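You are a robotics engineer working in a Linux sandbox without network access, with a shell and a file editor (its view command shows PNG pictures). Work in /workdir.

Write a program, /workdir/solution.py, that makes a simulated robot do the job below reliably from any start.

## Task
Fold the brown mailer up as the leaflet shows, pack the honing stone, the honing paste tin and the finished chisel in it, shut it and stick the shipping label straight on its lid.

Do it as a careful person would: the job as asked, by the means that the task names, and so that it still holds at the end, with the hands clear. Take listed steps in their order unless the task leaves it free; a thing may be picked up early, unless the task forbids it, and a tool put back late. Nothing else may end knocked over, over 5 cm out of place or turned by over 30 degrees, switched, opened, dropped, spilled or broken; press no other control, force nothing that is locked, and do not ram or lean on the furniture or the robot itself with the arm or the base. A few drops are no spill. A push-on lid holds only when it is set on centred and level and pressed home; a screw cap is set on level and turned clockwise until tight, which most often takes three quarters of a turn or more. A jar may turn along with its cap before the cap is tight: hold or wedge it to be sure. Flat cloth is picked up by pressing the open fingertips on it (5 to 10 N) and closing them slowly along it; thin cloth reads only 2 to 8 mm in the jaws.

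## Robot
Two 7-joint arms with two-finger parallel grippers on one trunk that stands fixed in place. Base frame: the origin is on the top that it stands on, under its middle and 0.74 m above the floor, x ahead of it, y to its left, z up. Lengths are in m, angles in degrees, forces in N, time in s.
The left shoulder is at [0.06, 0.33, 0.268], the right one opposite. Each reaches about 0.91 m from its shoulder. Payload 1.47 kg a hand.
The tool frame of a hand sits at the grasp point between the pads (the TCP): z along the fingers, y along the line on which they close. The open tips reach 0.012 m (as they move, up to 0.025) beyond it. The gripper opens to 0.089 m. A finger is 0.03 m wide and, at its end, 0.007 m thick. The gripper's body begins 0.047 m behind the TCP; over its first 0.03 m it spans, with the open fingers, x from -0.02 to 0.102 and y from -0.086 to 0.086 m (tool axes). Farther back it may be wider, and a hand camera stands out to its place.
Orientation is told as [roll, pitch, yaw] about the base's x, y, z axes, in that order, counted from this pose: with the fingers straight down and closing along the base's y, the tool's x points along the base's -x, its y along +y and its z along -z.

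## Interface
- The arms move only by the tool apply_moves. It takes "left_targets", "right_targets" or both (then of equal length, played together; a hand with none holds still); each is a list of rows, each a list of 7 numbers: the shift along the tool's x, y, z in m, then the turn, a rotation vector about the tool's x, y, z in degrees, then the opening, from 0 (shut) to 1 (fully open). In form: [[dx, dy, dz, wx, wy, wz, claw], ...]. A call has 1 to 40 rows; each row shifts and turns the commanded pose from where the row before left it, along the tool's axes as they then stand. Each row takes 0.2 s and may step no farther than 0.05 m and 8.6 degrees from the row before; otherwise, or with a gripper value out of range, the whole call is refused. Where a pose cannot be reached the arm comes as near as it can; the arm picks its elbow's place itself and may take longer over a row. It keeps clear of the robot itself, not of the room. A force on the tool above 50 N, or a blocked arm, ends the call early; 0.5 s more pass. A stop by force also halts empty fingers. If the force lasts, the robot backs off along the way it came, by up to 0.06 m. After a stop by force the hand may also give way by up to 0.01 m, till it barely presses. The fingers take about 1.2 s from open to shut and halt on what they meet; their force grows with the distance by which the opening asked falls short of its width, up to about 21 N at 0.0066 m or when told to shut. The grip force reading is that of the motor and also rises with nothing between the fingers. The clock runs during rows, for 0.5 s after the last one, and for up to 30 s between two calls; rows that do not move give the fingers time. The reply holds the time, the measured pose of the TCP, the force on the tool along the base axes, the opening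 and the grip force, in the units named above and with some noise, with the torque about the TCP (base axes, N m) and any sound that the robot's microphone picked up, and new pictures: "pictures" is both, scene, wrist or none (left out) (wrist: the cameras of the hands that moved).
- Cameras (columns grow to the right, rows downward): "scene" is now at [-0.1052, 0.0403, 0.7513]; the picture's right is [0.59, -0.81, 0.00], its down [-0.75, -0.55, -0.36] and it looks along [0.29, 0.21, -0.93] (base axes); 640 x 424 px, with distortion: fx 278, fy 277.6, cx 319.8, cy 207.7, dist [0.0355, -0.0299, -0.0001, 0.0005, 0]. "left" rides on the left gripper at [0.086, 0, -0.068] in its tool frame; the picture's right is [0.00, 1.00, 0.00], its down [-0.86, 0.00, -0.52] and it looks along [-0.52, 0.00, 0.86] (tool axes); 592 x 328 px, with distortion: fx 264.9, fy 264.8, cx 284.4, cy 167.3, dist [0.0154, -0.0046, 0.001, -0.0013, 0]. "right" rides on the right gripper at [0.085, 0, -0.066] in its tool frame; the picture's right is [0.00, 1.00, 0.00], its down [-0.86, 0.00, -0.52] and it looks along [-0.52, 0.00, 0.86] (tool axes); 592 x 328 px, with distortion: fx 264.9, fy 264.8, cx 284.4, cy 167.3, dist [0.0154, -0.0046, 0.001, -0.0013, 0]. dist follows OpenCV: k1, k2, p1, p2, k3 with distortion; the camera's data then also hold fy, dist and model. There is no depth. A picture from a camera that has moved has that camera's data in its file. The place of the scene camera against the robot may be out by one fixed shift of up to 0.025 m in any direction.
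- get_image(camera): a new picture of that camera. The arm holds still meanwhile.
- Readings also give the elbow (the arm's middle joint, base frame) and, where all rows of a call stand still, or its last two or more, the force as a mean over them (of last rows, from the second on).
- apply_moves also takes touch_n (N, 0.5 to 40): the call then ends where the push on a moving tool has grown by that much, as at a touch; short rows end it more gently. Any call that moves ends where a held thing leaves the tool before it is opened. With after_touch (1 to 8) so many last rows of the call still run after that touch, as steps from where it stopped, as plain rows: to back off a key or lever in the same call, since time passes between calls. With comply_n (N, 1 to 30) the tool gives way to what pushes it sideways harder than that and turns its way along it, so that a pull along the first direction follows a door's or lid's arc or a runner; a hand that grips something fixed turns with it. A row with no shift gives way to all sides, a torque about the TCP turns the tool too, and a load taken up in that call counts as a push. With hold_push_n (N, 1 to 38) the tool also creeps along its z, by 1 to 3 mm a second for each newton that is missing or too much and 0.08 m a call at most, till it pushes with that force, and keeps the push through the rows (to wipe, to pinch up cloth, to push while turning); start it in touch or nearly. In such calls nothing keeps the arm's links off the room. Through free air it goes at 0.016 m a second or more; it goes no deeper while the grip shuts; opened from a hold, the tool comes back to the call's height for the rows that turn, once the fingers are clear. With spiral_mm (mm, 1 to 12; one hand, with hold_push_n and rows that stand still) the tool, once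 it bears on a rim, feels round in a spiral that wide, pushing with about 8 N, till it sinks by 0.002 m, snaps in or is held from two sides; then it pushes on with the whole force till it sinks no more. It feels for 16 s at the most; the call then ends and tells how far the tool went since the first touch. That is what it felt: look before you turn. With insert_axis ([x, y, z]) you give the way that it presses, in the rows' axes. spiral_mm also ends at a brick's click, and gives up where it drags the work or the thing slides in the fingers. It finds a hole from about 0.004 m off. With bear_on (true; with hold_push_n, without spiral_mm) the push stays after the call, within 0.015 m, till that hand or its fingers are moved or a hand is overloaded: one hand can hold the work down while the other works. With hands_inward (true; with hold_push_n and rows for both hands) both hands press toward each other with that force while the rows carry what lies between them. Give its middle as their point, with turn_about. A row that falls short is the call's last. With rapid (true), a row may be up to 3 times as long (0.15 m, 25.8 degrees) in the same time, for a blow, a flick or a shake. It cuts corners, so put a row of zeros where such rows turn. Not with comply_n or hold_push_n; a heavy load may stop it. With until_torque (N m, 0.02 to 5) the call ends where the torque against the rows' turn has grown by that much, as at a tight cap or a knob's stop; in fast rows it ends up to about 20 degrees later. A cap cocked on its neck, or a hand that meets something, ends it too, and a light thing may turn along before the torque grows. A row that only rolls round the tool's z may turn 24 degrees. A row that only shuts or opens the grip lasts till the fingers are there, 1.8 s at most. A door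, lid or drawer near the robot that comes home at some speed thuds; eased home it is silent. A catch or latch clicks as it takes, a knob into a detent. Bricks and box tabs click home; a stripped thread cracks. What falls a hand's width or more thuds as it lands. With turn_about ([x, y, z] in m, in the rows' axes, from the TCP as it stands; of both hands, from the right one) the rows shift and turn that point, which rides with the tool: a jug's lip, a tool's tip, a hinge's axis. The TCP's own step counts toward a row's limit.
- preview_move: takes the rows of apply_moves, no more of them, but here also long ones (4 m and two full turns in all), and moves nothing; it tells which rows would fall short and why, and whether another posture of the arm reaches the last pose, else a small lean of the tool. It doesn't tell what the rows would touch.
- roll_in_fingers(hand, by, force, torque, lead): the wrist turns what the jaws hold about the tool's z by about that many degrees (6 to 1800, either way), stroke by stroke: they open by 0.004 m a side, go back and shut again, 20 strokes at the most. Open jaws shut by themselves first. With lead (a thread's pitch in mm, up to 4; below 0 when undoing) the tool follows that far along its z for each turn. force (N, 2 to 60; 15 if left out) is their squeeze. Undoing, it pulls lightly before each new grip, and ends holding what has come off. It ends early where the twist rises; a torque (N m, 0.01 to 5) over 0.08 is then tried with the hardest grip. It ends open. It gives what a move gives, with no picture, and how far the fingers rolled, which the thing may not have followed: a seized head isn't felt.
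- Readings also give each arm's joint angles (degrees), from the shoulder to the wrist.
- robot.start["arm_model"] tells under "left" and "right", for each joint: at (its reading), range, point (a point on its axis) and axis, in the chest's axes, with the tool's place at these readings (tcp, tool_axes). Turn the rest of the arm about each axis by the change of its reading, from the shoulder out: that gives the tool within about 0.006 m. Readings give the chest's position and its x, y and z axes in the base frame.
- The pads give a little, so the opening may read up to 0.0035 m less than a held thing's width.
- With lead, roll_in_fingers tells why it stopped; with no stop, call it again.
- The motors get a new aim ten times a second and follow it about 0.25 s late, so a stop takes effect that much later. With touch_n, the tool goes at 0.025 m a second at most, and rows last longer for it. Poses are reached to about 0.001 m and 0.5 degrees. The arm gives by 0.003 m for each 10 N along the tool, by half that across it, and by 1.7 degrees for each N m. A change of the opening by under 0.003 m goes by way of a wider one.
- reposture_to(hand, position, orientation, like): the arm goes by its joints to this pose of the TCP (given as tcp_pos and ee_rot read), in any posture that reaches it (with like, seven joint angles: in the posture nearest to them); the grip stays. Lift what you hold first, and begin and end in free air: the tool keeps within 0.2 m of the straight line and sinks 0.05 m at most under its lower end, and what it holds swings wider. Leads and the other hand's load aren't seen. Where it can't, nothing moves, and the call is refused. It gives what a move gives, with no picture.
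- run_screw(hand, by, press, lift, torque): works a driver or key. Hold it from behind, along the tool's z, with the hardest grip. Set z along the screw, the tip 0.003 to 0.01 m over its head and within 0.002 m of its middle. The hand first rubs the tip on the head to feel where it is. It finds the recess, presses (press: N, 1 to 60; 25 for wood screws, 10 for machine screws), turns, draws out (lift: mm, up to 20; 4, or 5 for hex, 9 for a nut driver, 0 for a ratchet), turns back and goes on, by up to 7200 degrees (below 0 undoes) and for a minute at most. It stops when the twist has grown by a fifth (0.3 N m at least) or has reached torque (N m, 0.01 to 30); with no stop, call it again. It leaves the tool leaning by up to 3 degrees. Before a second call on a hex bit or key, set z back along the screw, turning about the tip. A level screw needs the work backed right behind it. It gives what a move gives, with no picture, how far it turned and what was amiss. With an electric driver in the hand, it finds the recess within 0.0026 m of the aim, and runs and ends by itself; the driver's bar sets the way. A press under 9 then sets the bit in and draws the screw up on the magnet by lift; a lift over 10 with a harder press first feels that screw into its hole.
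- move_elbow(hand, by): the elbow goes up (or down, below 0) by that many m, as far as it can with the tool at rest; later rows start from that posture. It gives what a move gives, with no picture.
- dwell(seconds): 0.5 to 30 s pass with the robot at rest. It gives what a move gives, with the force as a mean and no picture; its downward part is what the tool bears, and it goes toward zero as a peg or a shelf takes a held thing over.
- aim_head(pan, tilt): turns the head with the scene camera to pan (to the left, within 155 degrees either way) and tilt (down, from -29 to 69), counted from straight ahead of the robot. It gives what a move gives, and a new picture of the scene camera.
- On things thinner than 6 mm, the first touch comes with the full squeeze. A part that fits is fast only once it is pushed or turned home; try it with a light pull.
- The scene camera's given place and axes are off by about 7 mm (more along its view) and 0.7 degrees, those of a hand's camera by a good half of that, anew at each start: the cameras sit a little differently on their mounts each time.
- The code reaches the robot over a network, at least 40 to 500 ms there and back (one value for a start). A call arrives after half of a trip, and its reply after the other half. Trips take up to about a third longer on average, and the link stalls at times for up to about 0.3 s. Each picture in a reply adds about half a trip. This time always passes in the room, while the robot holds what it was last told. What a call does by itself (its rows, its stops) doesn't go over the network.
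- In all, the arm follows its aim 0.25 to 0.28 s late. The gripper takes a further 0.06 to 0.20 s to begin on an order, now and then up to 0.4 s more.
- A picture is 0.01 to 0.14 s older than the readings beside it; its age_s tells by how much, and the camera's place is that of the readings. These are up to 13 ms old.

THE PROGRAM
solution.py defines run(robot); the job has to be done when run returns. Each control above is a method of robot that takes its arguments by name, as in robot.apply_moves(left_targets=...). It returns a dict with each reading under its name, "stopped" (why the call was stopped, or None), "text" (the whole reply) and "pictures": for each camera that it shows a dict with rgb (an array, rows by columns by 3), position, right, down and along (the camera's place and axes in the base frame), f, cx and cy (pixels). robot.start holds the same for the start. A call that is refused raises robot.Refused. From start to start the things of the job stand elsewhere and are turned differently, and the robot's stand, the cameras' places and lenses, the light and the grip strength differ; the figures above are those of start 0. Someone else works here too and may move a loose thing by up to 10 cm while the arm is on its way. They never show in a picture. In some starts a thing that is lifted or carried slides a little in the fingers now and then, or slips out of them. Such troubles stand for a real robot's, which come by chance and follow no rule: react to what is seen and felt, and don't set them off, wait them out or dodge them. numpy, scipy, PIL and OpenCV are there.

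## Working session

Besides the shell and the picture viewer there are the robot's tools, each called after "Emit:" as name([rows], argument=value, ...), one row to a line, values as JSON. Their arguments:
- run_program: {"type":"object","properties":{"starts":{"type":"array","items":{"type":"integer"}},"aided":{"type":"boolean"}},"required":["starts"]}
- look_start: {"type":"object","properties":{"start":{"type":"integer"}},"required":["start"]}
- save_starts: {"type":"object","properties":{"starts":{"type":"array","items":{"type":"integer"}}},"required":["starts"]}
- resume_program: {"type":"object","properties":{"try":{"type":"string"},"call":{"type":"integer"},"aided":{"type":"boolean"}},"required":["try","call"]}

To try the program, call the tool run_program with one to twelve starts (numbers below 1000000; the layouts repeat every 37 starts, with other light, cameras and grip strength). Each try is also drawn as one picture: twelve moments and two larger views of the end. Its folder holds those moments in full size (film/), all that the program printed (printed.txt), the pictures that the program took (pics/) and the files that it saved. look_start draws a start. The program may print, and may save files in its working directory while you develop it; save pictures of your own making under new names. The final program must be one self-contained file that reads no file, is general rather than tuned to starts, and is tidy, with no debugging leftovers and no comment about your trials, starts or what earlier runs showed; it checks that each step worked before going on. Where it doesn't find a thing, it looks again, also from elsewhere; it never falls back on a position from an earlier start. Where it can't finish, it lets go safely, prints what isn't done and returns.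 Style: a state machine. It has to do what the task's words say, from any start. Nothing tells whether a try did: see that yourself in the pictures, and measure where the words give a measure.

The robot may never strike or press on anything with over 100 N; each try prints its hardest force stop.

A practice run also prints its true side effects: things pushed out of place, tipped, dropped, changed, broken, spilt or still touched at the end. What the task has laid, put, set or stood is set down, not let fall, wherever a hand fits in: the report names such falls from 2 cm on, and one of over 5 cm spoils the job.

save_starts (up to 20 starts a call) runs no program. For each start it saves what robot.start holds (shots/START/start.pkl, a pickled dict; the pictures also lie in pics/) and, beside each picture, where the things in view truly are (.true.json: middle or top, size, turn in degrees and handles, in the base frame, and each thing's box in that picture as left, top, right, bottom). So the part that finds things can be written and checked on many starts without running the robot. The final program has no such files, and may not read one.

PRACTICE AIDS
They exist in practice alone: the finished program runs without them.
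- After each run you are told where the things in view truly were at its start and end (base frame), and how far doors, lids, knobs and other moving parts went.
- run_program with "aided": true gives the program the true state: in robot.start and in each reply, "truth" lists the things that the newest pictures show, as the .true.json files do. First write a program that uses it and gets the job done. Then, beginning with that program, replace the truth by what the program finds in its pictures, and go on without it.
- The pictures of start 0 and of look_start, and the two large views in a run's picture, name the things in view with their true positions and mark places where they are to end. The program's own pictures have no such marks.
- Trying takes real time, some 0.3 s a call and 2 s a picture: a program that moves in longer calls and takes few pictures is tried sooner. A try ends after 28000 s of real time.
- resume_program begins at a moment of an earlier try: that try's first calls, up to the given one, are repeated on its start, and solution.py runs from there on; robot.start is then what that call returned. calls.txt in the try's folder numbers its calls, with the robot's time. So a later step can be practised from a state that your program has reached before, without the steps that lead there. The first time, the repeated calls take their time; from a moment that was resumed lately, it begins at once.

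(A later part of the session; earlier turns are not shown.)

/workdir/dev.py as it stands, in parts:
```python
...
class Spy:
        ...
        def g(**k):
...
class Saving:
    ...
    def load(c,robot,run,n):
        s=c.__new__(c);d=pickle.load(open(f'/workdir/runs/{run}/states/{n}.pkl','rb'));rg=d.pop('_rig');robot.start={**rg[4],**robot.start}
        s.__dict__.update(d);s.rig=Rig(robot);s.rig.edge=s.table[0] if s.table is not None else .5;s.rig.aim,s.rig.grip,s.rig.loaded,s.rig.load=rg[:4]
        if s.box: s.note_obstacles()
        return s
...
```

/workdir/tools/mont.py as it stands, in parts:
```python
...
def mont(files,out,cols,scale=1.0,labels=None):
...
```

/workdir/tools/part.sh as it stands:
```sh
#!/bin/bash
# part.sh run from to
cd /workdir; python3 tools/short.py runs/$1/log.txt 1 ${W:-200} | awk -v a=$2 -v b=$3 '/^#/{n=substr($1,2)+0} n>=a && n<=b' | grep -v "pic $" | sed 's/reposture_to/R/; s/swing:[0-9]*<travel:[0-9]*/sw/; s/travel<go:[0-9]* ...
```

```bash
cd /workdir; W=250 bash tools/part.sh 068_start33 1 100 | grep -v get_image | head -90; cat runs/068_start33/printed.txt | head; cat /tmp/fake_all.txt
```

```text
#1 591s withdraw:135<let_go:21 r[407.8 136.7 135.7] w33.1 {front=88 -wall top=82 -front ear=90 -inner=97 -lid wing=84 lid=-19 -outer=90 back=84 -back ear=90 +wall top=82} box(369 161 2 0 0) 
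#2 594s sw R r[472.2 28.6 271.3] {+lid wing=84 +front ear=90 tuck flap=50 +inner=98} 
#3 0s look:89 pic {+outer=90}
#6 597s sw R l[268.6 172.7 303.9] w26.8 
#7 598s sw R l[214 170.5 257.3] {+back ear=90} 
#8 600s tr l[213.8 170.9 227.9] w41.9 
#9 603s shut:183 l[383.2 171.3 183.8] F0.3,-1.1,2.2 {tuck flap=78 lid=37 +lid wing=86 -lid wing=86} 
#13 610s sw R l[382.8 171.5 183.9] F0.3,-1.4,2.6 r[492.8 -7.3 373.8] F-0.5,-0.3,1.5 
#14 611s sw R r[420.7 -31.8 387.5] 
#15 613s sw R r[223.5 61.2 212] F1.3,-0.3,0.1 
#16 615s sw R r[258.3 125.1 104.3] 
#17 616s tr r[269.2 135.4 61.5] w62.0 
#18 618s shut:187 l[383.2 171.8 184.2] F1.2,0.2,2.2 r[286 134.8 62.3] F-3.4,0.0,-0.9 {tuck flap=80 back=86 lid=35} box(371 161 2 1 0) 
#22 621s shut:191 l[412.1 171.8 124.5] F4.3,0.6,2.5 r[287.6 134.5 62.6] F-2.5,1.4,0.8 {tuck flap=105 lid=62 +lid wing=88} 
#23 623s shut:192 l[418 172.3 102.5] F2.0,0.5,0.1 w45.2 {tuck flap=96 lid=75} 
#24 626s shut:197 l[429.1 171.8 97.2] F0.0,0.4,2.3 w57.4 {tuck flap=94 lid=82} box(373 161 2 1 0) 
#25 627s shut:198 l[429.7 171.7 76.5] F0.5,-0.2,3.1 {tuck flap=84 lid=96} 
#26 628s withdraw:135<let_go:21 l[442.9 172.9 133.9] 
#27 629s shut:200 r[276.5 133.2 60.7] 
#28 630s withdraw:135<let_go:21 r[259.7 118.3 136.6] 
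#29 636s sw R r[274.9 61.1 184.4] 
#30 639s sw R r[365.2 -2.8 325.3] 
#31 641s sw R r[475.9 28 270.5] 
#32 643s sw R l[475.7 294.9 271] 
#33 0s look:89 pic {-lid wing=89}
STEP (stick_label,) after call 461
#36 647s sw R l[201.2 551.2 171.6] 
 label [-207. 406. 75.] -19.577925408000816 0 [0.074,0.076]
#40 650s sw R l[263.9 543.8 164.7] 
#41 653s sw R l[273.6 570.8 107.4] 
#42 655s tr l[273.8 570.9 107.5] w17.3 
#43 657s take_label:51<stick_label:63 l[232.7 585.8 78.5] 
#44 658s set_grip<take_label:52 l[232.6 585.8 78.7] F-0.2,-0.1,4.9 w0.5 
#45 661s take_label:53<stick_label:63 l[227.8 580.8 99.1] F2.0,-0.8,-1.0 
#46 663s take_label:55<stick_label:63 l[228.4 586 119] 
#47 665s take_label:57<stick_label:63 l[228.6 586.6 213.6] 
#51 668s sw R l[328.7 276.4 247.8] 
#52 669s sw R l[348.2 228 200.7] 
 label [-41. 26. 143.] 2.4011854977746383 75 [0.094,0.192]
#56 672s stick_label:68 l[348.4 228.3 170.4] 
#57 676s stick_label:69 l[418.8 229.6 93.3] 
#58 678s sw R r[343.4 165.2 149.2] 
#59 680s tr r[351.1 174.8 106.9] w0.3 
#60 681s press<hold_down:65 r[349.5 175.9 92.1] row 5 (right hand): touch
#61 683s push<press:276 l[418.5 230 92.4] F0.8,0.6,-4.4 r[349.9 176.2 91.6] F-1.8,-2.4,11 
#62 684s push<press:280 
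#63 685s push<press:280 r[349.7 175.9 91.6] F1.0,1.0,11 
#64 687s set_grip<stick_label:72 l[418.7 229.9 92.6] F1.6,-0.2,0.2 w7.2 
#65 690s stick_label:73 l[450.4 229.8 101.1] 
#66 691s withdraw:135<let_go:21 l[496.3 230.7 140.7] 
#67 692s withdraw:135<let_go:21 r[340.9 161.9 130.5] 
#68 695s sw R l[477.9 294.2 271.2] 
 label [-4. 27. 64.] -0.8394959869933186 2 [0.062,0.066]
STEP (press_label,) after call 497
#72 698s sw R r[335.4 220.9 123.1] 
#73 699s tr r[335.8 221.2 110.1] 
#74 701s press_label:90 r[336.6 221.8 96.4] 
#75 703s press_label:91 r[336.3 221.9 90.2] row 6 (right hand): touch
#76 704s press_label:90 r[334.5 186.1 95.6] 
#77 706s press_label:91 r[335.3 186.5 90] F0.3,-1.2,1.6 row 6 (right hand): touch
#78 707s press_label:90 r[337.1 153.5 95.8] 
#79 708s press_label:91 r[336.4 153.8 90.2] F-1.4,0.1,0.9 row 5 (right hand): touch
#80 710s press_label:90 r[368.9 155.2 95.5] 
#81 712s press_label:91 r[368 155.9 89] row 6 (right hand): touch
#82 713s press_label:90 r[368.7 188.3 96.1] 
#83 715s press_label:91 r[368.4 187.5 89.1] F-0.2,1.7,0.9 row 6 (right hand): touch
#84 717s press_label:90 r[370.6 222 95.1] 
#85 718s press_label:91 r[370.2 221.1 88.9] row 6 (right hand): touch
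#86 720s press_label:90 r[402.2 222.9 94.7] 
#87 722s press_label:91 r[401.4 223.2 87.7] row 6 (right hand): touch
#88 723s press_label:90 r[401.9 186.7 93.9] 
#89 725s press_label:91 r[402 187.4 87.5] row 6 (right hand): touch
#90 726s press_label:90 r[402.4 154.1 94.6] 
#91 728s press_label:91 r[403.4 156.1 87.6] row 6 (right hand): touch
#92 730s withdraw:135<let_go:21 r[402.4 155.3 145.9] F1.4,0.7,-0.4 
#93 732s sw R r[477.2 27.5 270.8] 
 label [-4. 27. 64.] -0.818638410669278 2 [0.062,0.066]
1 31s 1 0 1 li(0.39,0.24,30,s1,0.16) wa(0.36,0.20,10,s-1,0.06) e(0.39,0.20,0,s1,0.04) e(0.39,0.20,0,s-1,0.00) si(0.39,0.20,10,s1,0.04) w(0.39,0.24,0,s1,0.17) w(0.39,0.24,0,s-1,0.00) tu(0.39,0.24,0,s1,0.07) fi(0.36,0.20,0,s1,0.17)
0 31s 1 0 1 li(0.35,0.16,20,s1,0.08) wa(0.35,0.16,0,s-1,0.04) e(0.38,0.16,0,s1,0.03) e(0.38,0.16,0,s-1,0.00) si(0.38,0.16,0,s1,0.00) w(0.38,0.16,-10,s1,0.17) w(0.35,0.16,0,s-1,0.17) tu(0.35,0.16,0,s1,0.00) fi(0.35,0.16,0,s1,0.00)
    ok 1 675s robot, 73s cpu, swings 98 ['e tin', 'hisel']
    ok 0 647s robot, 93s cpu, swings 100 []
2 30s 1 8 1 li(0.39,0.16,0,s1,0.15) wa(0.39,0.16,0,s-1,0.00) e(0.39,0.16,0,s1,0.00) e(0.39,0.16,0,s-1,0.00) si(0.39,0.20,0,s1,0.04) w(0.39,0.20,0,s1,0.03) w(0.39,0.20,0,s-1,0.00) tu(0.39,0.20,0,s-1,0.09) fi(0.39,0.20,0,s1,0.09)
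FAIL ['mapstar', 'one', 'run', 'survey'] right from [ 0.3718 -0.5601  0.3055] [-36. -12.  -0. 116.  -1.  83. -10.] to [0.3813 0.2539 0.2221] [-0.1418 -0.0661 -0.9877] other [0.3718 0.5601 0.3055] [-36. -12.   0. 116.  -1.  83. -10.] fit 0
     [59. 57.  1. 31.  4. 99. 35.] [59. 57.  1. 31.  4. 99. 35.] 0.008 0 1 [0.158 0.191 0.076 0.139] [0 0 0 0]
     [ 53.  58.  22.  31. -13. 100.  40.] [ 53.  58.  22.  31. -13. 100.  40.] 0.009 0 1 [0.158 0.19  0.087 0.138] [0 0 0 0]
     [ 65.  58. -20.  31.  21. 101.  30.] [ 65.  58. -20.  31.  21. 101.  30.] 0.009 0 1 [0.159 0.19  0.07  0.136] [0 0 0 0]
view 3 right -25
3 23s 1 8 1 li(0.39,0.20,30,s1,0.24) wa(0.39,0.20,10,s-1,0.05) e(0.39,0.20,0,s1,0.03) e(0.39,0.20,0,s-1,0.00) si(0.39,0.20,10,s1,0.04) w(0.39,0.20,-10,s1,0.18) w(0.39,0.20,0,s-1,0.16) tu(0.39,0.20,0,s-1,0.09) fi(0.39,0.20,0,s1,0.12)
    ok 3 653s robot, 66s cpu, swings 97 ['hisel']
    ok 2 625s robot, 92s cpu, swings 98 []
4 30s 1 8 1 li(0.36,0.16,10,s1,0.23) wa(0.36,0.16,10,s-1,0.01) e(0.39,0.16,0,s1,0.04) e(0.39,0.16,0,s-1,0.00) si(0.39,0.16,0,s1,0.00) w(0.39,0.16,0,s1,0.05) w(0.39,0.16,0,s-1,0.00) tu(0.39,0.16,0,s1,0.00) fi(0.36,0.16,0,s1,0.16)
5 31s -1 8 1 li(0.37,-0.16,-10,s-1,0.17) wa(0.37,-0.16,0,s1,0.03) e(0.37,-0.16,0,s1,0.00) e(0.37,-0.16,0,s-1,0.00) si(0.37,-0.16,0,s-1,0.00) w(0.34,-0.16,0,s1,0.16) w(0.34,-0.16,0,s-1,0.13) tu(0.34,-0.16,0,s-1,0.00) fi(0.34,-0.16,0,s-1,0.10)
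    ok 4 684s robot, 76s cpu, swings 104 ['e tin']
    ok 5 645s robot, 76s cpu, swings 96 []
7 30s 1 8 1 li(0.36,0.16,10,s1,0.21) wa(0.36,0.16,10,s-1,0.01) e(0.36,0.16,0,s1,0.03) e(0.36,0.16,0,s-1,0.00) si(0.36,0.16,0,s1,0.00) w(0.36,0.16,0,s1,0.14) w(0.36,0.16,0,s-1,0.00) tu(0.36,0.16,0,s1,0.07) fi(0.36,0.16,0,s1,0.01)
6 39s -1 8 1 li(0.36,-0.16,-10,s-1,0.17) wa(0.34,-0.16,0,s1,0.04) e(0.34,-0.20,0,s1,0.04) e(0.34,-0.16,10,s-1,0.05) si(0.34,-0.16,0,s-1,0.03) w(0.32,-0.16,0,s1,0.19) w(0.32,-0.20,20,s-1,0.21) tu(0.32,-0.20,20,s-1,0.07) fi(0.29,-0.04,10,s-1,0.24)
    ok 7 645s robot, 75s cpu, swings 95 ['hisel']
    ok 6 686s robot, 88s cpu, swings 107 []
8 37s 1 0 1 li(0.36,0.16,10,s1,0.14) wa(0.32,0.08,0,s-1,0.53) e(0.32,0.12,-10,s1,0.07) e(0.32,0.16,0,s-1,0.04) si(0.32,0.16,0,s1,0.02) w(0.30,0.24,-20,s1,0.22) w(0.32,0.24,10,s-1,0.24) tu(0.32,0.24,10,s-1,0.06) fi(0.30,0.12,0,s1,0.22)
9 30s -1 0 1 li(0.36,-0.04,-20,s-1,0.18) wa(0.36,-0.04,-20,s1,0.02) e(0.36,-0.04,-20,s1,0.02) e(0.36,-0.04,10,s-1,0.06) si(0.36,0.00,0,s1,0.04) w(0.39,0.04,-10,s1,0.19) w(0.39,0.08,10,s-1,0.19) tu(0.39,0.08,10,s-1,0.01) fi(0.39,0.08,10,s1,0.08)
    ok 9 677s robot, 78s cpu, swings 104 ['hisel']
    ok 8 717s robot, 90s cpu, swings 112 ['hisel']
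10 32s 1 0 1 li(0.36,0.04,20,s1,0.10) wa(0.36,0.04,20,s-1,0.02) e(0.39,0.00,-30,s1,0.16) e(0.39,0.04,10,s-1,0.07) si(0.39,0.04,-10,s1,0.12) w(0.39,0.04,-10,s1,0.01) w(0.39,0.08,10,s-1,0.19) tu(0.39,0.08,10,s-1,0.01) fi(0.39,0.08,10,s1,0.09)
11 38s 1 0 1 li(0.36,0.16,10,s1,0.16) wa(0.36,0.16,0,s-1,0.03) e(0.36,0.16,0,s1,0.01) e(0.36,0.16,0,s-1,0.00) si(0.36,0.16,0,s1,0.00) w(0.36,0.20,-10,s1,0.19) w(0.33,0.20,0,s-1,0.17) tu(0.33,0.20,0,s1,0.02) fi(0.33,0.20,0,s1,0.00)
    ok 10 652s robot, 72s cpu, swings 97 ['stone']
FAIL ['take', 'hover', 'reach', 'go'] left from [0.4362 0.3333 0.2707] [ -7. -10.   0. 120.  11.  82.  42.] to [ 0.2322 -0.3267  0.0744] [-0.1504 -0.0868 -0.9848] other [0.4362 0.0667 0.2707] [40. 13.  0. 96. 17. 72. 87.] fit 2
     [72. 50.  0. 70. 11. 59. 97.] [72. 53.  0. 71. 12. 54. 96.] 0.0 2 2 [0.064 0.001 0.013 0.168] [0 1 1 0]
     [ 57.  52.  25.  70. -11.  59. 108.] [ 57.  56.  24.  71. -12.  54. 108.] 0.0 2 2 [0.064 0.001 0.066 0.168] [0 1 0 0]
     [ 88.  53. -25.  69.  33.  63.  87.] [ 87.  56. -24.  69.  35.  59.  85.] 0.0 2 2 [ 0.064  0.001 -0.031  0.168] [0 1 1 0]
    ok 11 681s robot, 102s cpu, swings 100 []
12 31s -1 0 1 li(0.39,0.04,-30,s-1,0.20) wa(0.39,0.04,-20,s-1,0.05) e(0.39,0.04,-20,s1,0.02) e(0.39,0.08,0,s-1,0.05) si(0.39,0.08,0,s1,0.00) w(0.39,0.08,-10,s1,0.17) w(0.39,0.08,10,s-1,0.18) tu(0.39,0.08,10,s-1,0.01) fi(0.36,0.16,0,s1,0.19)
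FAIL ['mapstar', 'one', 'run', 'survey'] left from [0.3718 0.5601 0.3055] [-36. -12.   0. 116.  -1.  83. -10.] to [ 0.3452 -0.2943  0.2221] [-0.1418  0.0661 -0.9877] other [ 0.3718 -0.5601  0.3055] [-36. -12.   0. 116.  -1.  83. -10.] fit 0
     [ 63.  70.   1.   9.   4. 108.  40.] [ 63.  70.   1.   9.   4. 108.  40.] 0.028 0 1 [0.141 0.095 0.06  0.042] [0 0 0 0]
     [ 62.  69.  22.  11. -16. 108.  43.] [ 62.  69.  22.  11. -16. 108.  43.] 0.032 0 1 [0.137 0.094 0.049 0.05 ] [0 0 0 0]
     [ 64.  69. -20.  11.  25. 108.  37.] [ 64.  69. -20.  11.  25. 108.  37.] 0.034 0 1 [0.142 0.096 0.076 0.051] [0 0 0 0]
view 13 left -25
13 30s -1 8 1 li(0.39,-0.20,-10,s-1,0.37) wa(0.39,-0.20,-10,s1,0.01) e(0.39,-0.20,-10,s1,0.01) e(0.39,-0.20,0,s-1,0.03) si(0.39,-0.20,0,s-1,0.00) w(0.39,-0.20,0,s1,0.00) w(0.39,-0.20,0,s-1,0.03) tu(0.39,-0.20,0,s1,0.09) fi(0.36,-0.12,10,s-1,0.20)
FAIL ['take', 'hover', 'reach', 'go'] left from [0.4042 0.2413 0.2707] [  6. -17.   0. 127.  14.  79.  54.] to [ 0.3528 -0.1251  0.0771] [ 0. -0. -1.] other [ 0.4042 -0.0253  0.2707] [ 34.  -3.   0. 114.  17.  71.  80.] fit 0
     [ 57.  24.  -0. 111.  -0.  45. -28.] [ 57.  30.  -0. 112.  -0.  39. -28.] 0.0 2 2 [-0.03  -0.     0.089  0.168] [1 1 1 0]
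     [ 34.  27.  25. 110. -15.  46. -17.] [ 36.  32.  23. 111. -18.  41. -15.] 0.0 2 2 [-0.043 -0.     0.229  0.168] [0 1 1 0]
     [ 80.  27. -25. 110.  15.  46. -38.] [ 79.  32. -23. 111.  18.  41. -40.] 0.0 2 2 [-0.022 -0.     0.038  0.168] [0 1 1 0]
    ok 12 672s robot, 78s cpu, swings 101 ['hisel']
    ok 13 681s robot, 79s cpu, swings 105 ['e tin', 'hisel']
14 38s -1 8 1 li(0.36,-0.16,-10,s-1,0.15) wa(0.35,-0.16,0,s1,0.03) e(0.35,-0.16,0,s1,0.00) e(0.35,-0.16,0,s-1,0.03) si(0.35,-0.12,0,s-1,0.04) w(0.33,-0.16,0,s1,0.18) w(0.33,-0.20,20,s-1,0.20) tu(0.33,-0.20,20,s-1,0.07) fi(0.33,-0.16,0,s-1,0.27)
15 35s 1 8 1 li(0.36,0.20,20,s1,0.18) wa(0.34,0.16,0,s-1,0.12) e(0.34,0.16,-10,s1,0.04) e(0.34,0.16,0,s-1,0.03) si(0.34,0.16,0,s1,0.00) w(0.34,0.24,-10,s1,0.21) w(0.34,0.24,10,s-1,0.19) tu(0.34,0.24,10,s-1,0.03) fi(0.32,0.16,0,s1,0.19)
    ok 14 658s robot, 84s cpu, swings 97 ['stone']
16 31s -1 8 1 li(0.34,-0.12,-20,s-1,0.15) wa(0.34,-0.12,-20,s1,0.02) e(0.34,-0.12,-20,s1,0.02) e(0.36,-0.16,0,s-1,0.05) si(0.39,-0.16,10,s-1,0.05) w(0.39,-0.16,0,s1,0.16) w(0.39,-0.16,0,s-1,0.05) tu(0.39,-0.16,0,s-1,0.00) fi(0.36,-0.12,10,s-1,0.19)
    ok 15 725s robot, 110s cpu, swings 117 ['hisel']
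    ok 16 625s robot, 69s cpu, swings 91 []
17 34s 1 0 1 li(0.36,0.16,10,s1,0.14) wa(0.30,0.12,10,s-1,0.49) e(0.32,0.08,-10,s1,0.11) e(0.32,0.12,10,s-1,0.06) si(0.30,0.16,-10,s1,0.18) w(0.30,0.16,-10,s1,0.15) w(0.32,0.16,10,s-1,0.26) tu(0.32,0.16,10,s-1,0.08) fi(0.30,0.12,0,s1,0.18)
18 25s -1 0 1 li(0.37,0.04,-30,s-1,0.25) wa(0.37,0.04,-10,s-1,0.05) e(0.37,0.04,-10,s1,0.01) e(0.37,0.04,10,s-1,0.05) si(0.37,0.04,0,s1,0.03) w(0.34,0.04,-20,s1,0.19) w(0.34,0.04,20,s-1,0.21) tu(0.34,0.04,20,s-1,0.02) fi(0.32,0.04,20,s-1,0.18)
    ok 18 701s robot, 72s cpu, swings 107 ['stone', 'hisel']
FAIL ['take', 'hover', 'reach', 'go'] left from [0.4042 0.2533 0.2707] [  4. -17.  -0. 127.  13.  80.  52.] to [ 0.254 -0.266  0.077] [ 0.  0. -1.] other [ 0.4042 -0.0133  0.2707] [ 35.  -2.  -0. 113.  17.  70.  81.] fit 2
     [ 72.  40.   0.  86.  -0.  54. 101.] [ 72.  44.  -0.  87.  -0.  49. 101.] 0.0 2 2 [ 0.08  -0.     0.023  0.168] [1 1 1 0]
     [ 53.  43.  25.  85. -20.  56. 112.] [ 54.  47.  24.  86. -22.  52. 113.] 0.0 2 2 [ 0.059 -0.     0.077  0.168] [1 1 1 0]
     [ 91.  43. -25.  85.  20.  56.  89.] [ 90.  47. -24.  86.  22.  52.  88.] 0.0 2 2 [ 0.091 -0.    -0.024  0.168] [1 1 1 0]
FAIL ['take', 'hover', 'reach', 'go'] left from [0.4042 0.2533 0.2707] [  4. -17.   0. 127.  13.  80.  52.] to [ 0.2319 -0.1913  0.0771] [-0.  0. -1.] other [ 0.4042 -0.0133  0.2707] [ 35.  -2.  -0. 113.  17.  70.  81.] fit 2
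     [ 72.  26.   0. 109.  -0.  45.  76.] [ 72.  31.  -0. 110.  -0.  40.  76.] 0.0 2 2 [ 0.067 -0.     0.046  0.168] [0 1 1 0]
     [ 49.  28.  25. 108. -16.  47.  86.] [ 50.  33.  23. 109. -19.  41.  88.] 0.0 2 2 [ 0.051 -0.     0.229  0.168] [1 1 1 0]
     [ 94.  28. -25. 108.  16.  47.  65.] [ 93.  33. -23. 109.  19.  41.  63.] 0.0 2 2 [ 0.081 -0.     0.008  0.168] [0 1 1 0]
    ok 17 667s robot, 104s cpu, swings 102 []
FAIL ['mapstar', 'one', 'run', 'survey'] left from [0.3718 0.5601 0.3055] [-36. -12.   0. 116.  -1.  83. -10.] to [ 0.3652 -0.3053  0.2221] [-0.1418  0.0661 -0.9877] other [ 0.3718 -0.5601  0.3055] [-36. -12.   0. 116.  -1.  83. -10.] fit 0
     [ 62.  70.   1.   9.   4. 108.  39.] [ 62.  70.   1.   9.   4. 108.  39.] 0.045 0 1 [0.148 0.09  0.065 0.041] [0 0 0 0]
     [ 61.  69.  22.  11. -16. 107.  42.] [ 61.  69.  22.  11. -16. 107.  42.] 0.051 0 1 [0.145 0.088 0.053 0.049] [0 0 0 0]
     [ 63.  69. -20.  11.  25. 108.  35.] [ 63.  69. -20.  11.  25. 108.  35.] 0.054 0 1 [0.149 0.092 0.083 0.05 ] [0 0 0 0]
view 19 left -25
19 35s -1 8 1 li(0.36,-0.16,-10,s-1,0.16) wa(0.30,-0.12,-10,s1,0.61) e(0.32,-0.20,-10,s1,0.07) e(0.32,-0.12,10,s-1,0.10) si(0.32,-0.12,0,s-1,0.03) w(0.32,-0.16,-10,s1,0.26) w(0.30,-0.24,20,s-1,0.23) tu(0.30,-0.16,0,s-1,0.20) fi(0.30,-0.08,0,s-1,0.22)
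20 32s 1 0 1 li(0.38,0.12,-30,s1,0.16) wa(0.38,0.12,-10,s-1,0.05) e(0.38,0.08,-10,s1,0.05) e(0.38,0.08,0,s-1,0.04) si(0.38,0.08,0,s1,0.00) w(0.38,0.08,-10,s1,0.17) w(0.38,0.12,10,s-1,0.19) tu(0.38,0.12,10,s-1,0.01) fi(0.36,0.16,0,s1,0.18)
    ok 19 690s robot, 88s cpu, swings 103 ['hisel']
    ok 20 695s robot, 74s cpu, swings 104 ['hisel']
FAIL ['mapstar', 'one', 'run', 'survey'] left from [0.3718 0.5601 0.3055] [-36. -12.  -0. 116.  -1.  83. -10.] to [ 0.3274 -0.3525  0.2221] [-0.1418  0.0661 -0.9877] other [ 0.3718 -0.5601  0.3055] [-36. -12.   0. 116.  -1.  83. -10.] fit 0
     [ 66.  71.   1.   9.   4. 106.  43.] [ 66.  71.   1.   9.   4. 106.  43.] 0.069 0 1 [0.107 0.083 0.044 0.04 ] [0 0 0 0]
     [ 66.  70.  22.  10. -16. 106.  47.] [ 66.  70.  22.  10. -16. 106.  47.] 0.077 0 1 [0.098 0.082 0.031 0.048] [0 0 0 0]
     [ 67.  70. -20.  11.  26. 107.  39.] [ 67.  70. -20.  11.  26. 107.  39.] 0.08 0 1 [0.114 0.083 0.063 0.049] [0 0 0 0]
view 21 left -25
FAIL ['mapstar', 'one', 'run', 'survey'] left from [0.3718 0.5601 0.3055] [-36. -12.  -0. 116.  -1.  83. -10.] to [ 0.1915 -0.2225  0.2497] [-0.0182  0.1029 -0.9945] other [ 0.3718 -0.5601  0.3055] [-36. -12.   0. 116.  -1.  83. -10.] fit 0
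     [ 77.  24.   0.  81.  -0.  81. 175.] [ 77.  24.   0.  81.  -0.  81. 175.] 0.0 1 1 [-0.022  0.023  0.044 -0.01 ] [0 0 0 0]
     [  58.   26.   25.   80.  -11.   82. -175.] [  58.   26.   25.   80.  -11.   82. -175.] 0.0 1 1 [-0.026  0.02   0.076 -0.01 ] [0 0 0 0]
     [ 96.  26. -25.  80.  10.  82. 170.] [ 96.  26. -25.  80.  10.  82. 170.] 0.0 1 1 [-0.024  0.022  0.012  0.01 ] [0 0 0 0]
view 21 left 100
21 34s -1 8 1 li(0.36,-0.20,-20,s-1,0.18) wa(0.36,-0.16,0,s1,0.05) e(0.36,-0.16,-10,s1,0.04) e(0.36,-0.16,0,s-1,0.04) si(0.36,-0.16,0,s-1,0.00) w(0.33,-0.16,0,s1,0.16) w(0.33,-0.16,20,s-1,0.19) tu(0.33,-0.16,20,s-1,0.04) fi(0.33,-0.12,0,s-1,0.20)
22 38s 1 8 1 li(0.36,0.16,10,s1,0.17) wa(0.35,0.16,0,s-1,0.03) e(0.35,0.16,0,s1,0.03) e(0.35,0.16,0,s-1,0.00) si(0.35,0.16,0,s1,0.00) w(0.33,0.20,-20,s1,0.20) w(0.33,0.16,0,s-1,0.18) tu(0.33,0.16,0,s1,0.00) fi(0.33,0.16,0,s1,0.00)
    ok 21 676s robot, 88s cpu, swings 102 []
    ok 22 672s robot, 88s cpu, swings 102 []
FAIL ['mapstar', 'one', 'run', 'survey'] left from [0.3718 0.5601 0.3055] [-36. -12.  -0. 116.  -1.  83. -10.] to [ 0.3753 -0.2731  0.2221] [-0.1418  0.0661 -0.9877] other [ 0.3718 -0.5601  0.3055] [-36. -12.  -0. 116.  -1.  83. -10.] fit 0
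     [ 60.  69.   1.   9.   4. 109.  37.] [ 60.  69.   1.   9.   4. 109.  37.] 0.024 0 1 [0.157 0.097 0.074 0.042] [0 0 0 0]
     [ 59.  69.  22.  11. -16. 108.  40.] [ 59.  69.  22.  11. -16. 108.  40.] 0.028 0 1 [0.155 0.097 0.063 0.05 ] [0 0 0 0]
     [ 61.  68. -20.  11.  25. 109.  34.] [ 61.  68. -20.  11.  25. 109.  34.] 0.03 0 1 [0.158 0.097 0.255 0.051] [0 0 0 0]
view 23 left -25
23 32s -1 8 1 li(0.39,-0.16,0,s-1,0.15) wa(0.39,-0.16,0,s1,0.00) e(0.39,-0.16,0,s1,0.00) e(0.39,-0.16,0,s-1,0.00) si(0.39,-0.16,0,s-1,0.00) w(0.39,-0.16,0,s1,0.00) w(0.39,-0.16,0,s-1,0.07) tu(0.39,-0.16,0,s1,0.07) fi(0.36,-0.12,10,s-1,0.19)
24 31s -1 0 1 li(0.34,-0.16,-20,s-1,0.16) wa(0.31,-0.20,-30,s1,0.08) e(0.31,-0.16,-20,s1,0.06) e(0.36,-0.16,0,s-1,0.12) si(0.36,-0.16,0,s-1,0.00) w(0.36,-0.16,0,s1,0.00) w(0.36,-0.16,0,s-1,0.09) tu(0.36,-0.16,0,s-1,0.00) fi(0.36,-0.16,10,s-1,0.21)
    ok 23 630s robot, 74s cpu, swings 93 []
    ok 24 657s robot, 82s cpu, swings 98 ['e tin']
25 41s -1 8 1 li(0.36,-0.08,0,s-1,0.21) wa(0.34,-0.08,0,s1,0.03) e(0.34,-0.12,-30,s1,0.10) e(0.32,-0.08,10,s-1,0.13) si(0.34,-0.08,0,s-1,0.11) w(0.32,-0.16,0,s1,0.21) w(0.32,-0.20,20,s-1,0.20) tu(0.32,-0.20,20,s-1,0.07) fi(0.29,-0.08,0,s-1,0.24)
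26 36s 1 0 1 li(0.36,0.16,10,s1,0.18) wa(0.33,0.16,0,s-1,0.22) e(0.33,0.12,-10,s1,0.05) e(0.33,0.16,0,s-1,0.04) si(0.33,0.16,0,s1,0.07) w(0.30,0.24,-20,s1,0.22) w(0.33,0.24,10,s-1,0.23) tu(0.33,0.24,10,s-1,0.05) fi(0.30,0.16,0,s1,0.22)
FAIL ['one', 'run', 'fold_wing', 'stand_by'] left from [0.2369 0.0358 0.1677] [ 82. -42. -27. 171. 109.   8.  31.] to [ 0.4242 -0.0267  0.2707] [-0.1697 -0.2172 -0.9613] other [ 0.334  -0.2691  0.0929] [  7. -25.  -0. 166.  16.  38.  -5.] fit 2
     [ 38.   6.  -0. 104.  17.  71.  84.] [ 38.   6.  -0. 104.  17.  71.  84.] 0.0 1 1 [0.198 0.242 0.454 0.168] [0 0 0 0]
     [ 14.   6.  25. 104.  14.  70.  86.] [ 14.   6.  25. 104.  14.  70.  86.] 0.0 1 1 [0.198 0.242 0.454 0.168] [0 0 0 0]
     [ 61.   7. -25. 104.  20.  72.  82.] [ 61.   7. -25. 104.  20.  72.  82.] 0.0 1 1 [0.198 0.242 0.455 0.168] [0 0 0 0]
FAIL ['run', 'fold_wing', 'stand_by', 'go'] left from [0.2369 0.0358 0.1677] [ 82. -42. -27. 171. 109.   8.  31.] to [0.3718 0.5601 0.3055] [-0.1105 -0.0515 -0.9925] other [ 0.334  -0.2691  0.0929] [  7. -25.  -0. 166.  16.  38.  -5.] fit 2
     [-36. -12.  -0. 116.  -1.  83. -10.] [-36. -12.  -0. 116.  -1.  83. -10.] 0.0 1 1 [0.433 0.277 0.506 0.168] [0 0 0 0]
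     [-64. -13.  25. 116.   4.  83. -15.] [-64. -13.  25. 116.   4.  83. -15.] 0.0 1 1 [0.454 0.277 0.5   0.168] [0 0 0 0]
     [ -8. -13. -25. 116.  -6.  84.  -5.] [ -8. -13. -25. 116.  -6.  84.  -5.] 0.0 1 1 [0.424 0.277 0.5   0.168] [0 0 0 0]
trouble: a pose is out of the left arm's reach
    25 ('fold_wing', 1) ['fold_wing:227', 'stand_by:34', 'go:40'] 
27 31s -1 0 1 li(0.36,-0.04,-20,s-1,0.18) wa(0.36,-0.04,-10,s1,0.04) e(0.36,-0.04,-10,s1,0.01) e(0.36,-0.04,10,s-1,0.05) si(0.39,0.00,0,s1,0.05) w(0.39,0.04,-10,s1,0.18) w(0.39,0.08,10,s-1,0.19) tu(0.39,0.08,10,s-1,0.01) fi(0.36,0.16,0,s1,0.19)
FAIL ['run', 'pack', 'shift_aside', 'go'] right from [ 0.0026 -0.1875  0.0682] [125. -23.   0. 169. -11.  62. -13.] to [ 0.1333 -0.0317  0.0682] [-0.332  -0.332  -0.8829] other [0.4092 0.2933 0.2707] [ -2. -16.  -0. 126.  12.  81.  47.] fit 2
     [ 69.   6.   0. 139.  12.  62.  15.] [ 69.  11.   0. 139.  13.  56.  14.] 0.0 2 2 [ 0.166 -0.02   0.06   0.168] [1 0 1 0]
     [ 44.   6.  25. 139.  10.  61.  18.] [ 44.  12.  25. 140.   8.  55.  19.] 0.0 2 2 [ 0.166 -0.02   0.061  0.168] [1 0 1 0]
     [ 94.   6. -25. 139.  15.  63.  13.] [ 94.  12. -24. 139.  19.  57.  10.] 0.0 2 2 [ 0.166 -0.02   0.06   0.168] [1 0 1 0]
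FAIL ['run', 'pack', 'shift_aside', 'go'] right from [ 0.0026 -0.1875  0.0682] [125. -23.   0. 169. -11.  62. -13.] to [ 0.1333 -0.0317  0.0682] [-0.332  -0.332  -0.8829] other [0.3718 0.5601 0.3055] [-36. -12.  -0. 116.  -1.  83. -10.] fit 2
     [ 69.   6.   0. 139.  12.  62.  15.] [ 69.  11.   0. 139.  13.  56.  14.] 0.0 2 2 [ 0.155 -0.02   0.06   0.168] [0 0 1 0]
     [ 44.   6.  25. 139.  10.  61.  18.] [ 44.  12.  25. 140.   8.  55.  19.] 0.0 2 2 [ 0.155 -0.02   0.061  0.168] [0 0 1 0]
     [ 94.   6. -25. 139.  15.  63.  13.] [ 94.  12. -24. 139.  19.  57.  10.] 0.0 2 2 [ 0.155 -0.02   0.06   0.168] [0 0 1 0]
trouble: no free way was found for the right hand
    26 ('pack', 'finished chisel') ['pack:151', 'shift_aside:140', 'go:45'] 
    ok 27 663s robot, 71s cpu, swings 100 ['hisel']
29 34s -1 0 1 li(0.34,-0.12,-20,s-1,0.08) wa(0.36,-0.12,-10,s1,0.05) e(0.39,-0.16,10,s1,0.06) e(0.39,-0.12,0,s-1,0.04) si(0.39,-0.12,0,s-1,0.00) w(0.39,-0.12,0,s1,0.09) w(0.39,-0.12,0,s-1,0.14) tu(0.39,-0.12,0,s-1,0.08) fi(0.34,-0.12,10,s-1,0.19)
28 37s 1 8 1 li(0.34,0.12,20,s1,0.17) wa(0.34,0.16,0,s-1,0.05) e(0.34,0.16,-10,s1,0.04) e(0.34,0.16,0,s-1,0.03) si(0.34,0.12,0,s1,0.04) w(0.31,0.20,-20,s1,0.23) w(0.31,0.16,0,s-1,0.21) tu(0.31,0.16,0,s1,0.00) fi(0.31,0.16,0,s1,0.01)
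    ok 29 634s robot, 74s cpu, swings 93 []
30 25s 1 0 1 li(0.36,0.08,-30,s1,0.18) wa(0.36,0.08,-20,s-1,0.12) e(0.39,0.04,-20,s1,0.07) e(0.39,0.08,0,s-1,0.05) si(0.39,0.08,0,s1,0.00) w(0.39,0.08,-10,s1,0.17) w(0.39,0.08,-10,s-1,0.16) tu(0.39,0.08,-10,s1,0.01) fi(0.39,0.16,0,s1,0.19)
    ok 28 703s robot, 102s cpu, swings 118 ['hisel']
31 24s 1 0 1 li(0.34,0.12,20,s1,0.08) wa(0.34,0.12,20,s-1,0.02) e(0.36,0.16,0,s1,0.05) e(0.36,0.16,0,s-1,0.00) si(0.36,0.16,0,s1,0.00) w(0.36,0.16,0,s1,0.09) w(0.36,0.16,0,s-1,0.00) tu(0.36,0.16,0,s1,0.00) fi(0.36,0.16,0,s1,0.00)
    ok 30 707s robot, 73s cpu, swings 110 ['e tin']
32 34s -1 8 1 li(0.36,-0.16,-10,s-1,0.23) wa(0.30,-0.12,-10,s1,0.61) e(0.32,-0.12,-10,s1,0.04) e(0.32,-0.12,10,s-1,0.07) si(0.32,-0.12,0,s-1,0.03) w(0.32,-0.16,-10,s1,0.26) w(0.30,-0.24,20,s-1,0.23) tu(0.30,-0.16,0,s-1,0.20) fi(0.30,-0.08,0,s-1,0.22)
    ok 31 638s robot, 96s cpu, swings 101 []
    ok 32 669s robot, 71s cpu, swings 99 []
33 32s 1 8 1 li(0.34,0.12,20,s1,0.13) wa(0.34,0.12,20,s-1,0.02) e(0.36,0.16,0,s1,0.05) e(0.36,0.16,0,s-1,0.00) si(0.36,0.16,0,s1,0.00) w(0.36,0.16,0,s1,0.12) w(0.36,0.16,0,s-1,0.00) tu(0.36,0.16,0,s1,0.05) fi(0.36,0.16,0,s1,0.00)
34 29s 1 0 1 li(0.36,0.16,10,s1,0.19) wa(0.36,0.16,10,s-1,0.01) e(0.36,0.16,0,s1,0.03) e(0.36,0.16,0,s-1,0.00) si(0.36,0.16,0,s1,0.00) w(0.36,0.16,0,s1,0.09) w(0.36,0.16,0,s-1,0.00) tu(0.36,0.16,0,s1,0.00) fi(0.36,0.16,0,s1,0.00)
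    ok 33 626s robot, 66s cpu, swings 96 []
    ok 34 660s robot, 61s cpu, swings 102 []
35 23s 1 0 1 li(0.38,0.04,20,s1,0.11) wa(0.38,0.04,0,s-1,0.04) e(0.38,0.00,-20,s1,0.07) e(0.38,0.00,10,s-1,0.06) si(0.38,0.00,0,s1,0.03) w(0.35,0.00,-20,s1,0.19) w(0.35,0.00,20,s-1,0.21) tu(0.35,0.00,20,s-1,0.02) fi(0.33,0.00,20,s-1,0.18)
36 23s 1 8 1 li(0.36,0.16,10,s1,0.16) wa(0.36,0.16,0,s-1,0.03) e(0.36,0.16,0,s1,0.00) e(0.36,0.16,0,s-1,0.00) si(0.36,0.16,0,s1,0.00) w(0.36,0.16,0,s1,0.09) w(0.36,0.16,0,s-1,0.00) tu(0.36,0.16,0,s1,0.00) fi(0.36,0.12,0,s1,0.19)
    ok 36 666s robot, 63s cpu, swings 102 []
    ok 35 718s robot, 86s cpu, swings 110 []
```

View /workdir/runs/068_start33/film.png

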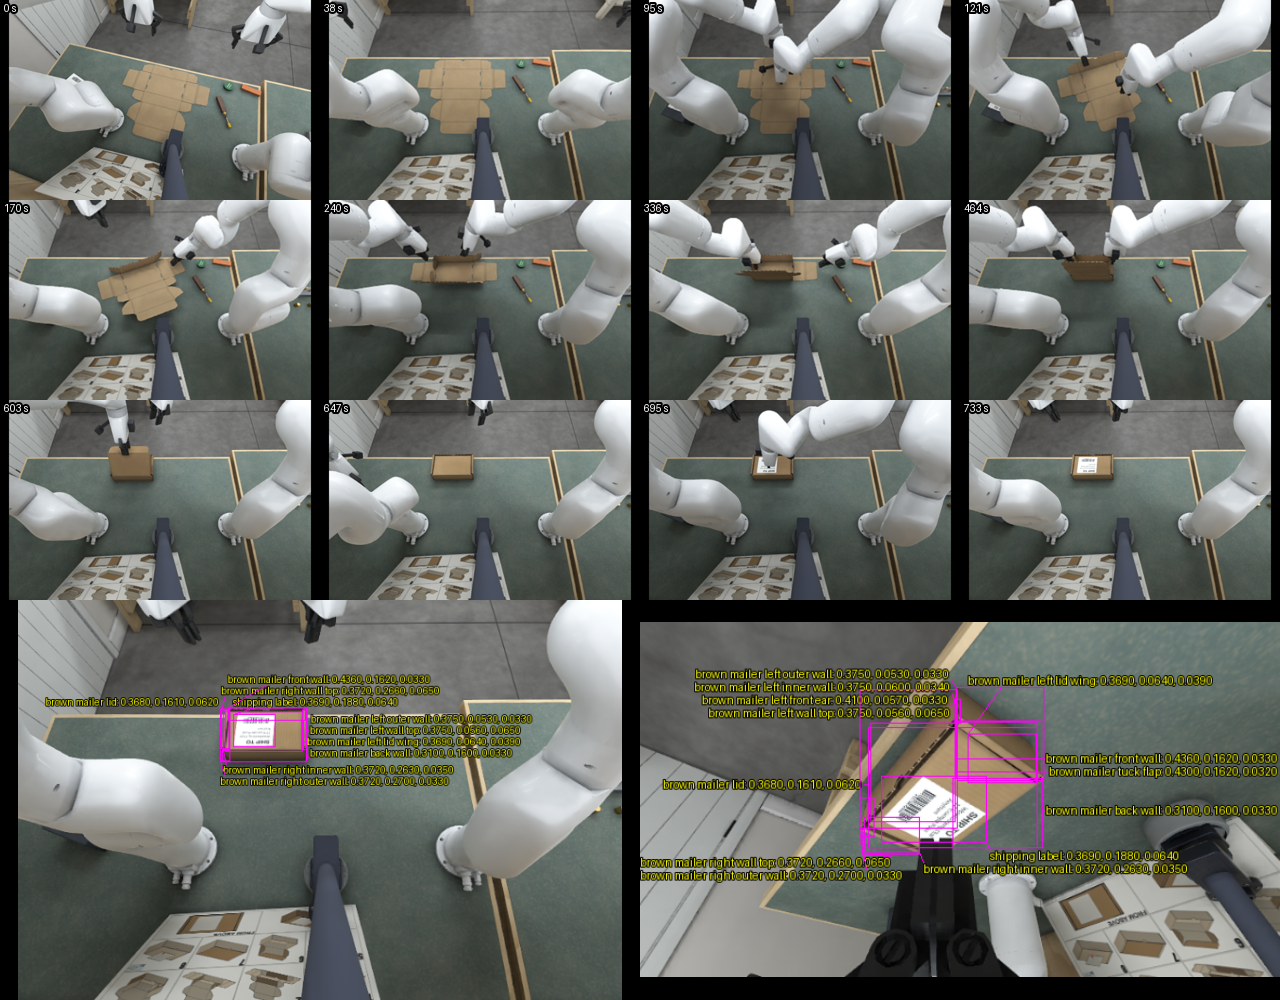

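```bash
cd /workdir
cat lib0.py tools/mont.py; ls runs/067_start33/pics | head -8; ls runs/067_start33/pics | wc -l; cat runs/067_start33/pics/$(ls runs/067_start33/pics | grep json | sed -n 10p) | cut -c1-600; python3 - <<'EOF'
import sys;sys.path.insert(0,'/workdir')
from dev import *
S=pickle.load(open('runs/067_start33/shots.pkl','rb'))
print(len(S));print([(s[0],s[1][0],s[4][0][:2]) for s in S][:60])
st=pickle.load(open('shots/0/start.pkl','rb'));print({k:(v if k!='rgb' else v.shape) for k,v in st['pictures']['left'].items()})
EOF
```

```text
import numpy as np, cv2, time
from scipy.spatial.transform import Rotation as Rot
R0=np.diag([-1.,1,-1])
def rpy(r): return Rot.from_euler('xyz',r,degrees=True).as_matrix()@R0
def pose(rep,h): return np.array(rep[h+'_tcp_pos'],float), rpy(rep[h+'_ee_rot'])
def rows_to(p,R,p1,R1,g,step=0.04,ang=8):
    n=int(max(1,np.ceil(np.linalg.norm(p1-p)/step),np.ceil(np.degrees(Rot.from_matrix(R.T@R1).magnitude())/ang)))
    w=Rot.from_matrix(R.T@R1).as_rotvec()/n
    out=[];Rc=R.copy()
    for i in range(n):
        out.append([*(Rc.T@(p1-p)/n),*np.degrees(w),g]);Rc=Rc@Rot.from_rotvec(w).as_matrix()
    return [[float(x) for x in r] for r in out]
import json
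def loadpic(path):
    d=json.load(open(path[:-4]+'.json'))
    for k in ('position','right','down','along','dist'): d[k]=np.array(d[k],float)
    d['rgb']=cv2.imread(path)[:,:,::-1].copy()
    return d
def K(p): return np.array([[p['f'],0,p['cx']],[0,p.get('fy',p['f']),p['cy']],[0,0,1]])
def rays(p,uv):
    uv=np.array(uv,float).reshape(-1,1,2)
    n=cv2.undistortPoints(uv,K(p),np.array(p['dist'],float)).reshape(-1,2)
    return n[:,:1]*p['right']+n[:,1:]*p['down']+p['along']
def onplane(p,uv,z=0):
    d=rays(p,uv); return p['position']+d*((z-p['position'][2])/d[:,2])[:,None]
def project(p,X):
    X=np.asarray(X,float); sh=X.shape[:-1]; d=X.reshape(-1,3)-p['position']
    z=d@p['along']; z=np.where(z<1e-3,np.nan,z); x=d@p['right']/z; y=d@p['down']/z
    k1,k2,p1,p2,k3=p['dist']; r2=x*x+y*y; r2=np.where(r2>3.0,np.nan,r2); s=1+k1*r2+k2*r2*r2+k3*r2**3
    xd=x*s+2*p1*x*y+p2*(r2+2*x*x); yd=y*s+p1*(r2+2*y*y)+2*p2*x*y
    return np.stack([p['f']*xd+p['cx'],p.get('fy',p['f'])*yd+p['cy']],-1).reshape(*sh,2)
def ortho(p,o,ex,ey,w,h,res):
    u,v=np.meshgrid(np.arange(w),np.arange(h))
    X=np.array(o)+u[...,None]*res*np.array(ex)+v[...,None]*res*np.array(ey)
    m=np.nan_to_num(project(p,X),nan=-99).astype(np.float32)
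    return cv2.remap(p['rgb'],m[...,0],m[...,1],cv2.INTER_CUBIC)
def tri(ps,uvs):
    A=np.zeros((3,3));b=np.zeros(3)
    for p,uv in zip(ps,uvs):
        d=rays(p,uv)[0];d/=np.linalg.norm(d);M=np.eye(3)-np.outer(d,d);A+=M;b+=M@p['position']
    return np.linalg.solve(A,b)
def to_rpy(R): return [float(x) for x in Rot.from_matrix(R@R0.T).as_euler('xyz',degrees=True)]
CAMR=np.array([[0,1,0],[-0.8565,0,-0.5162],[-0.5162,0,0.8565]]).T  # right, down, along in tool
CAMP=np.array([0.086,0,-0.068])
def look_pose(eye,target,right):
    a=np.array(target,float)-eye;a/=np.linalg.norm(a);r=np.array(right,float);r-=a*(a@r);r/=np.linalg.norm(r);d=np.cross(a,r)
    R=np.stack([r,d,a],1)@CAMR.T
    return np.array(eye)-R@CAMP,R
import sys,cv2,numpy as np
def mont(files,out,cols,scale=1.0,labels=None):
    ims=[]
    for i,f in enumerate(files):
        im=cv2.imread(f) if isinstance(f,str) else f
        if scale!=1: im=cv2.resize(im,None,fx=scale,fy=scale,interpolation=cv2.INTER_AREA if scale<1 else cv2.INTER_CUBIC)
        im=im.copy()
        lab=labels[i] if labels else ('/'.join(f.split('/')[-3:]) if isinstance(f,str) else str(i))
        cv2.putText(im,lab,(3,14),0,0.45,(0,0,0),3);cv2.putText(im,lab,(3,14),0,0.45,(0,255,255),1)
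        ims.append(im)
    h=max(i.shape[0] for i in ims);w=max(i.shape[1] for i in ims)
    rows=(len(ims)+cols-1)//cols
    M=np.zeros((rows*h,cols*w,3),np.uint8)
    for k,i in enumerate(ims):
        M[k//cols*h:k//cols*h+i.shape[0],k%cols*w:k%cols*w+i.shape[1]]=i
    cv2.imwrite(out,M)
if __name__=='__main__':
    mont(sys.argv[4:],sys.argv[1],int(sys.argv[2]),float(sys.argv[3]))
000_left.json
000_left.png
000_right.json
000_right.png
000_scene.json
000_scene.png
001_scene.json
001_scene.png
380
{"position": [0.3788, 0.1982, 0.2717], "right": [0.6445, -0.7646, -0.0008], "down": [-0.6928, -0.5843, 0.4226], "along": [-0.3237, -0.2719, -0.9062], "f": 264.9, "cx": 284.4, "cy": 167.3, "fy": 264.8, "dist": [0.0154, -0.0046, 0.001, -0.0013, 0], "model": "radial", "age_s": 0.065}
186
[(3, 'l', 'su'), (5, 'r', 'su'), (6, 's', 'su'), (8, 'l', 'su'), (10, 'l', 'su'), (12, 'l', 'su'), (16, 'r', 'su'), (18, 'r', 'su'), (20, 'r', 'su'), (25, 's', 'lo'), (26, 'l', 'lo'), (27, 'r', 'lo'), (33, 's', 'lo'), (34, 'l', 'lo'), (35, 'r', 'lo'), (45, 's', 'lo'), (46, 'l', 'lo'), (47, 'r', 'lo'), (58, 's', 'lo'), (59, 'l', 'lo'), (60, 'r', 'lo'), (62, 's', 'lo'), (63, 'l', 'lo'), (64, 'r', 'lo'), (73, 's', 'lo'), (74, 'l', 'lo'), (75, 'r', 'lo'), (78, 's', 'lo'), (79, 'l', 'lo'), (80, 'r', 'lo'), (82, 's', 'lo'), (83, 'l', 'lo'), (84, 'r', 'lo'), (90, 's', 'lo'), (91, 'l', 'lo'), (92, 'r', 'lo'), (103, 's', 'lo'), (104, 'l', 'lo'), (105, 'r', 'lo'), (106, 's', 'lo'), (107, 'l', 'lo'), (108, 'r', 'lo'), (123, 's', 'lo'), (124, 'l', 'lo'), (125, 'r', 'lo'), (126, 's', 'lo'), (127, 'l', 'lo'), (128, 'r', 'lo'), (133, 's', 'lo'), (134, 'l', 'lo'), (135, 'r', 'lo'), (137, 's', 'lo'), (138, 'l', 'lo'), (139, 'r', 'lo'), (144, 's', 'lo'), (145, 'l', 'lo'), (146, 'r', 'lo'), (151, 's', 'lo'), (152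, 'l', 'lo'), (153, 'r', 'lo')]
{'position': array([0.302 , 0.2524, 0.4131]), 'right': array([ 0.0009,  1.    , -0.0003]), 'down': array([ 0.8565, -0.0007,  0.5162]), 'along': array([ 0.5162, -0.0007, -0.8565]), 'f': 264.9, 'cx': 284.4, 'cy': 167.3, 'fy': 264.8, 'dist': array([ 0.0154, -0.0046,  0.001 , -0.0013,  0.    ]), 'model': 'radial', 'age_s': 0.039, 'rgb': (328, 592, 3)}
```

```bash
cd /workdir; ls runs/067_start33/pics | grep png | sed -n 1,30p | tr '\n' ' '; cat > pdata.py <<'EOF'
"""loads the pictures of a run with their truth, grouped by look"""
import sys;sys.path.insert(0,'/workdir')
from dev import *
import json
def loadpic(path):
    d=json.load(open(path[:-4]+'.json'))
    for k in ('position','right','down','along','dist'): d[k]=np.array(d[k],float)
    d['rgb']=cv2.imread(path)[:,:,::-1].copy();d['path']=path
    return d
def shots(run):
    S=pickle.load(open(f'/workdir/runs/{run}/shots.pkl','rb'));files=sorted(f for f in glob.glob(f'/workdir/runs/{run}/pics/*.png') if not os.path.basename(f).startswith('000'))
    files=files[-len(S):];out=[]
    for (n,cam,read,things,note),f in zip(S,files):
        assert cam in f,(cam,f)
        out.append(dict(n=n,cam=cam,read=read,things=things,note=note,file=f))
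    return out
def groups(run):
    G=[]
    for s in shots(run):
        if G and s['note'][0]!='survey' and len(G[-1])<3 and G[-1][-1]['note'][0]!='survey' and s['n']==G[-1][-1]['n']+1 and s['cam'] not in [t['cam'] for t in G[-1]]: G[-1].append(s)
        else: G.append([s])
    return G
EOF
python3 - <<'EOF'
from pdata import *
sys.path.insert(0,'tools');from mont import mont
G=groups('067_start33');print(len(G),[(i,g[0]['n']) for i,g in enumerate(G)])
mont([s['file'] for i in (12,18,25,28) for s in G[i]],'/tmp/m.png',3,1.0)
EOF
```

```text
000_left.png 000_right.png 000_scene.png 001_scene.png 003_left.png 006_right.png 007_scene.png 009_left.png 012_left.png 014_left.png 019_right.png 022_right.png 024_right.png 031_scene.png 032_left.png 033_right.png 041_scene.png 042_left.png 043_right.png 055_scene.png 056_left.png 057_right.png 071_scene.png 072_left.png 073_right.png 075_scene.png 076_left.png 077_right.png 088_scene.png 089_left.png 68 [(0, 3), (1, 5), (2, 6), (3, 8), (4, 10), (5, 12), (6, 16), (7, 18), (8, 20), (9, 25), (10, 33), (11, 45), (12, 58), (13, 62), (14, 73), (15, 78), (16, 82), (17, 90), (18, 103), (19, 106), (20, 123), (21, 126), (22, 133), (23, 137), (24, 144), (25, 151), (26, 157), (27, 164), (28, 173), (29, 180), (30, 187), (31, 195), (32, 204), (33, 211), (34, 220), (35, 229), (36, 235), (37, 240), (38, 253), (39, 263), (40, 274), (41, 277), (42, 287), (43, 297), (44, 308), (45, 311), (46, 322), (47, 336), (48, 341), (49, 357), (50, 360), (51, 367), (52, 383), (53, 386), (54, 398), (55, 405), (56, 421), (57, 424), (58, 429), (59, 436), (60, 444), (61, 456), (62, 459), (63, 465), (64, 474), (65, 485), (66, 488), (67, 499)]
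```

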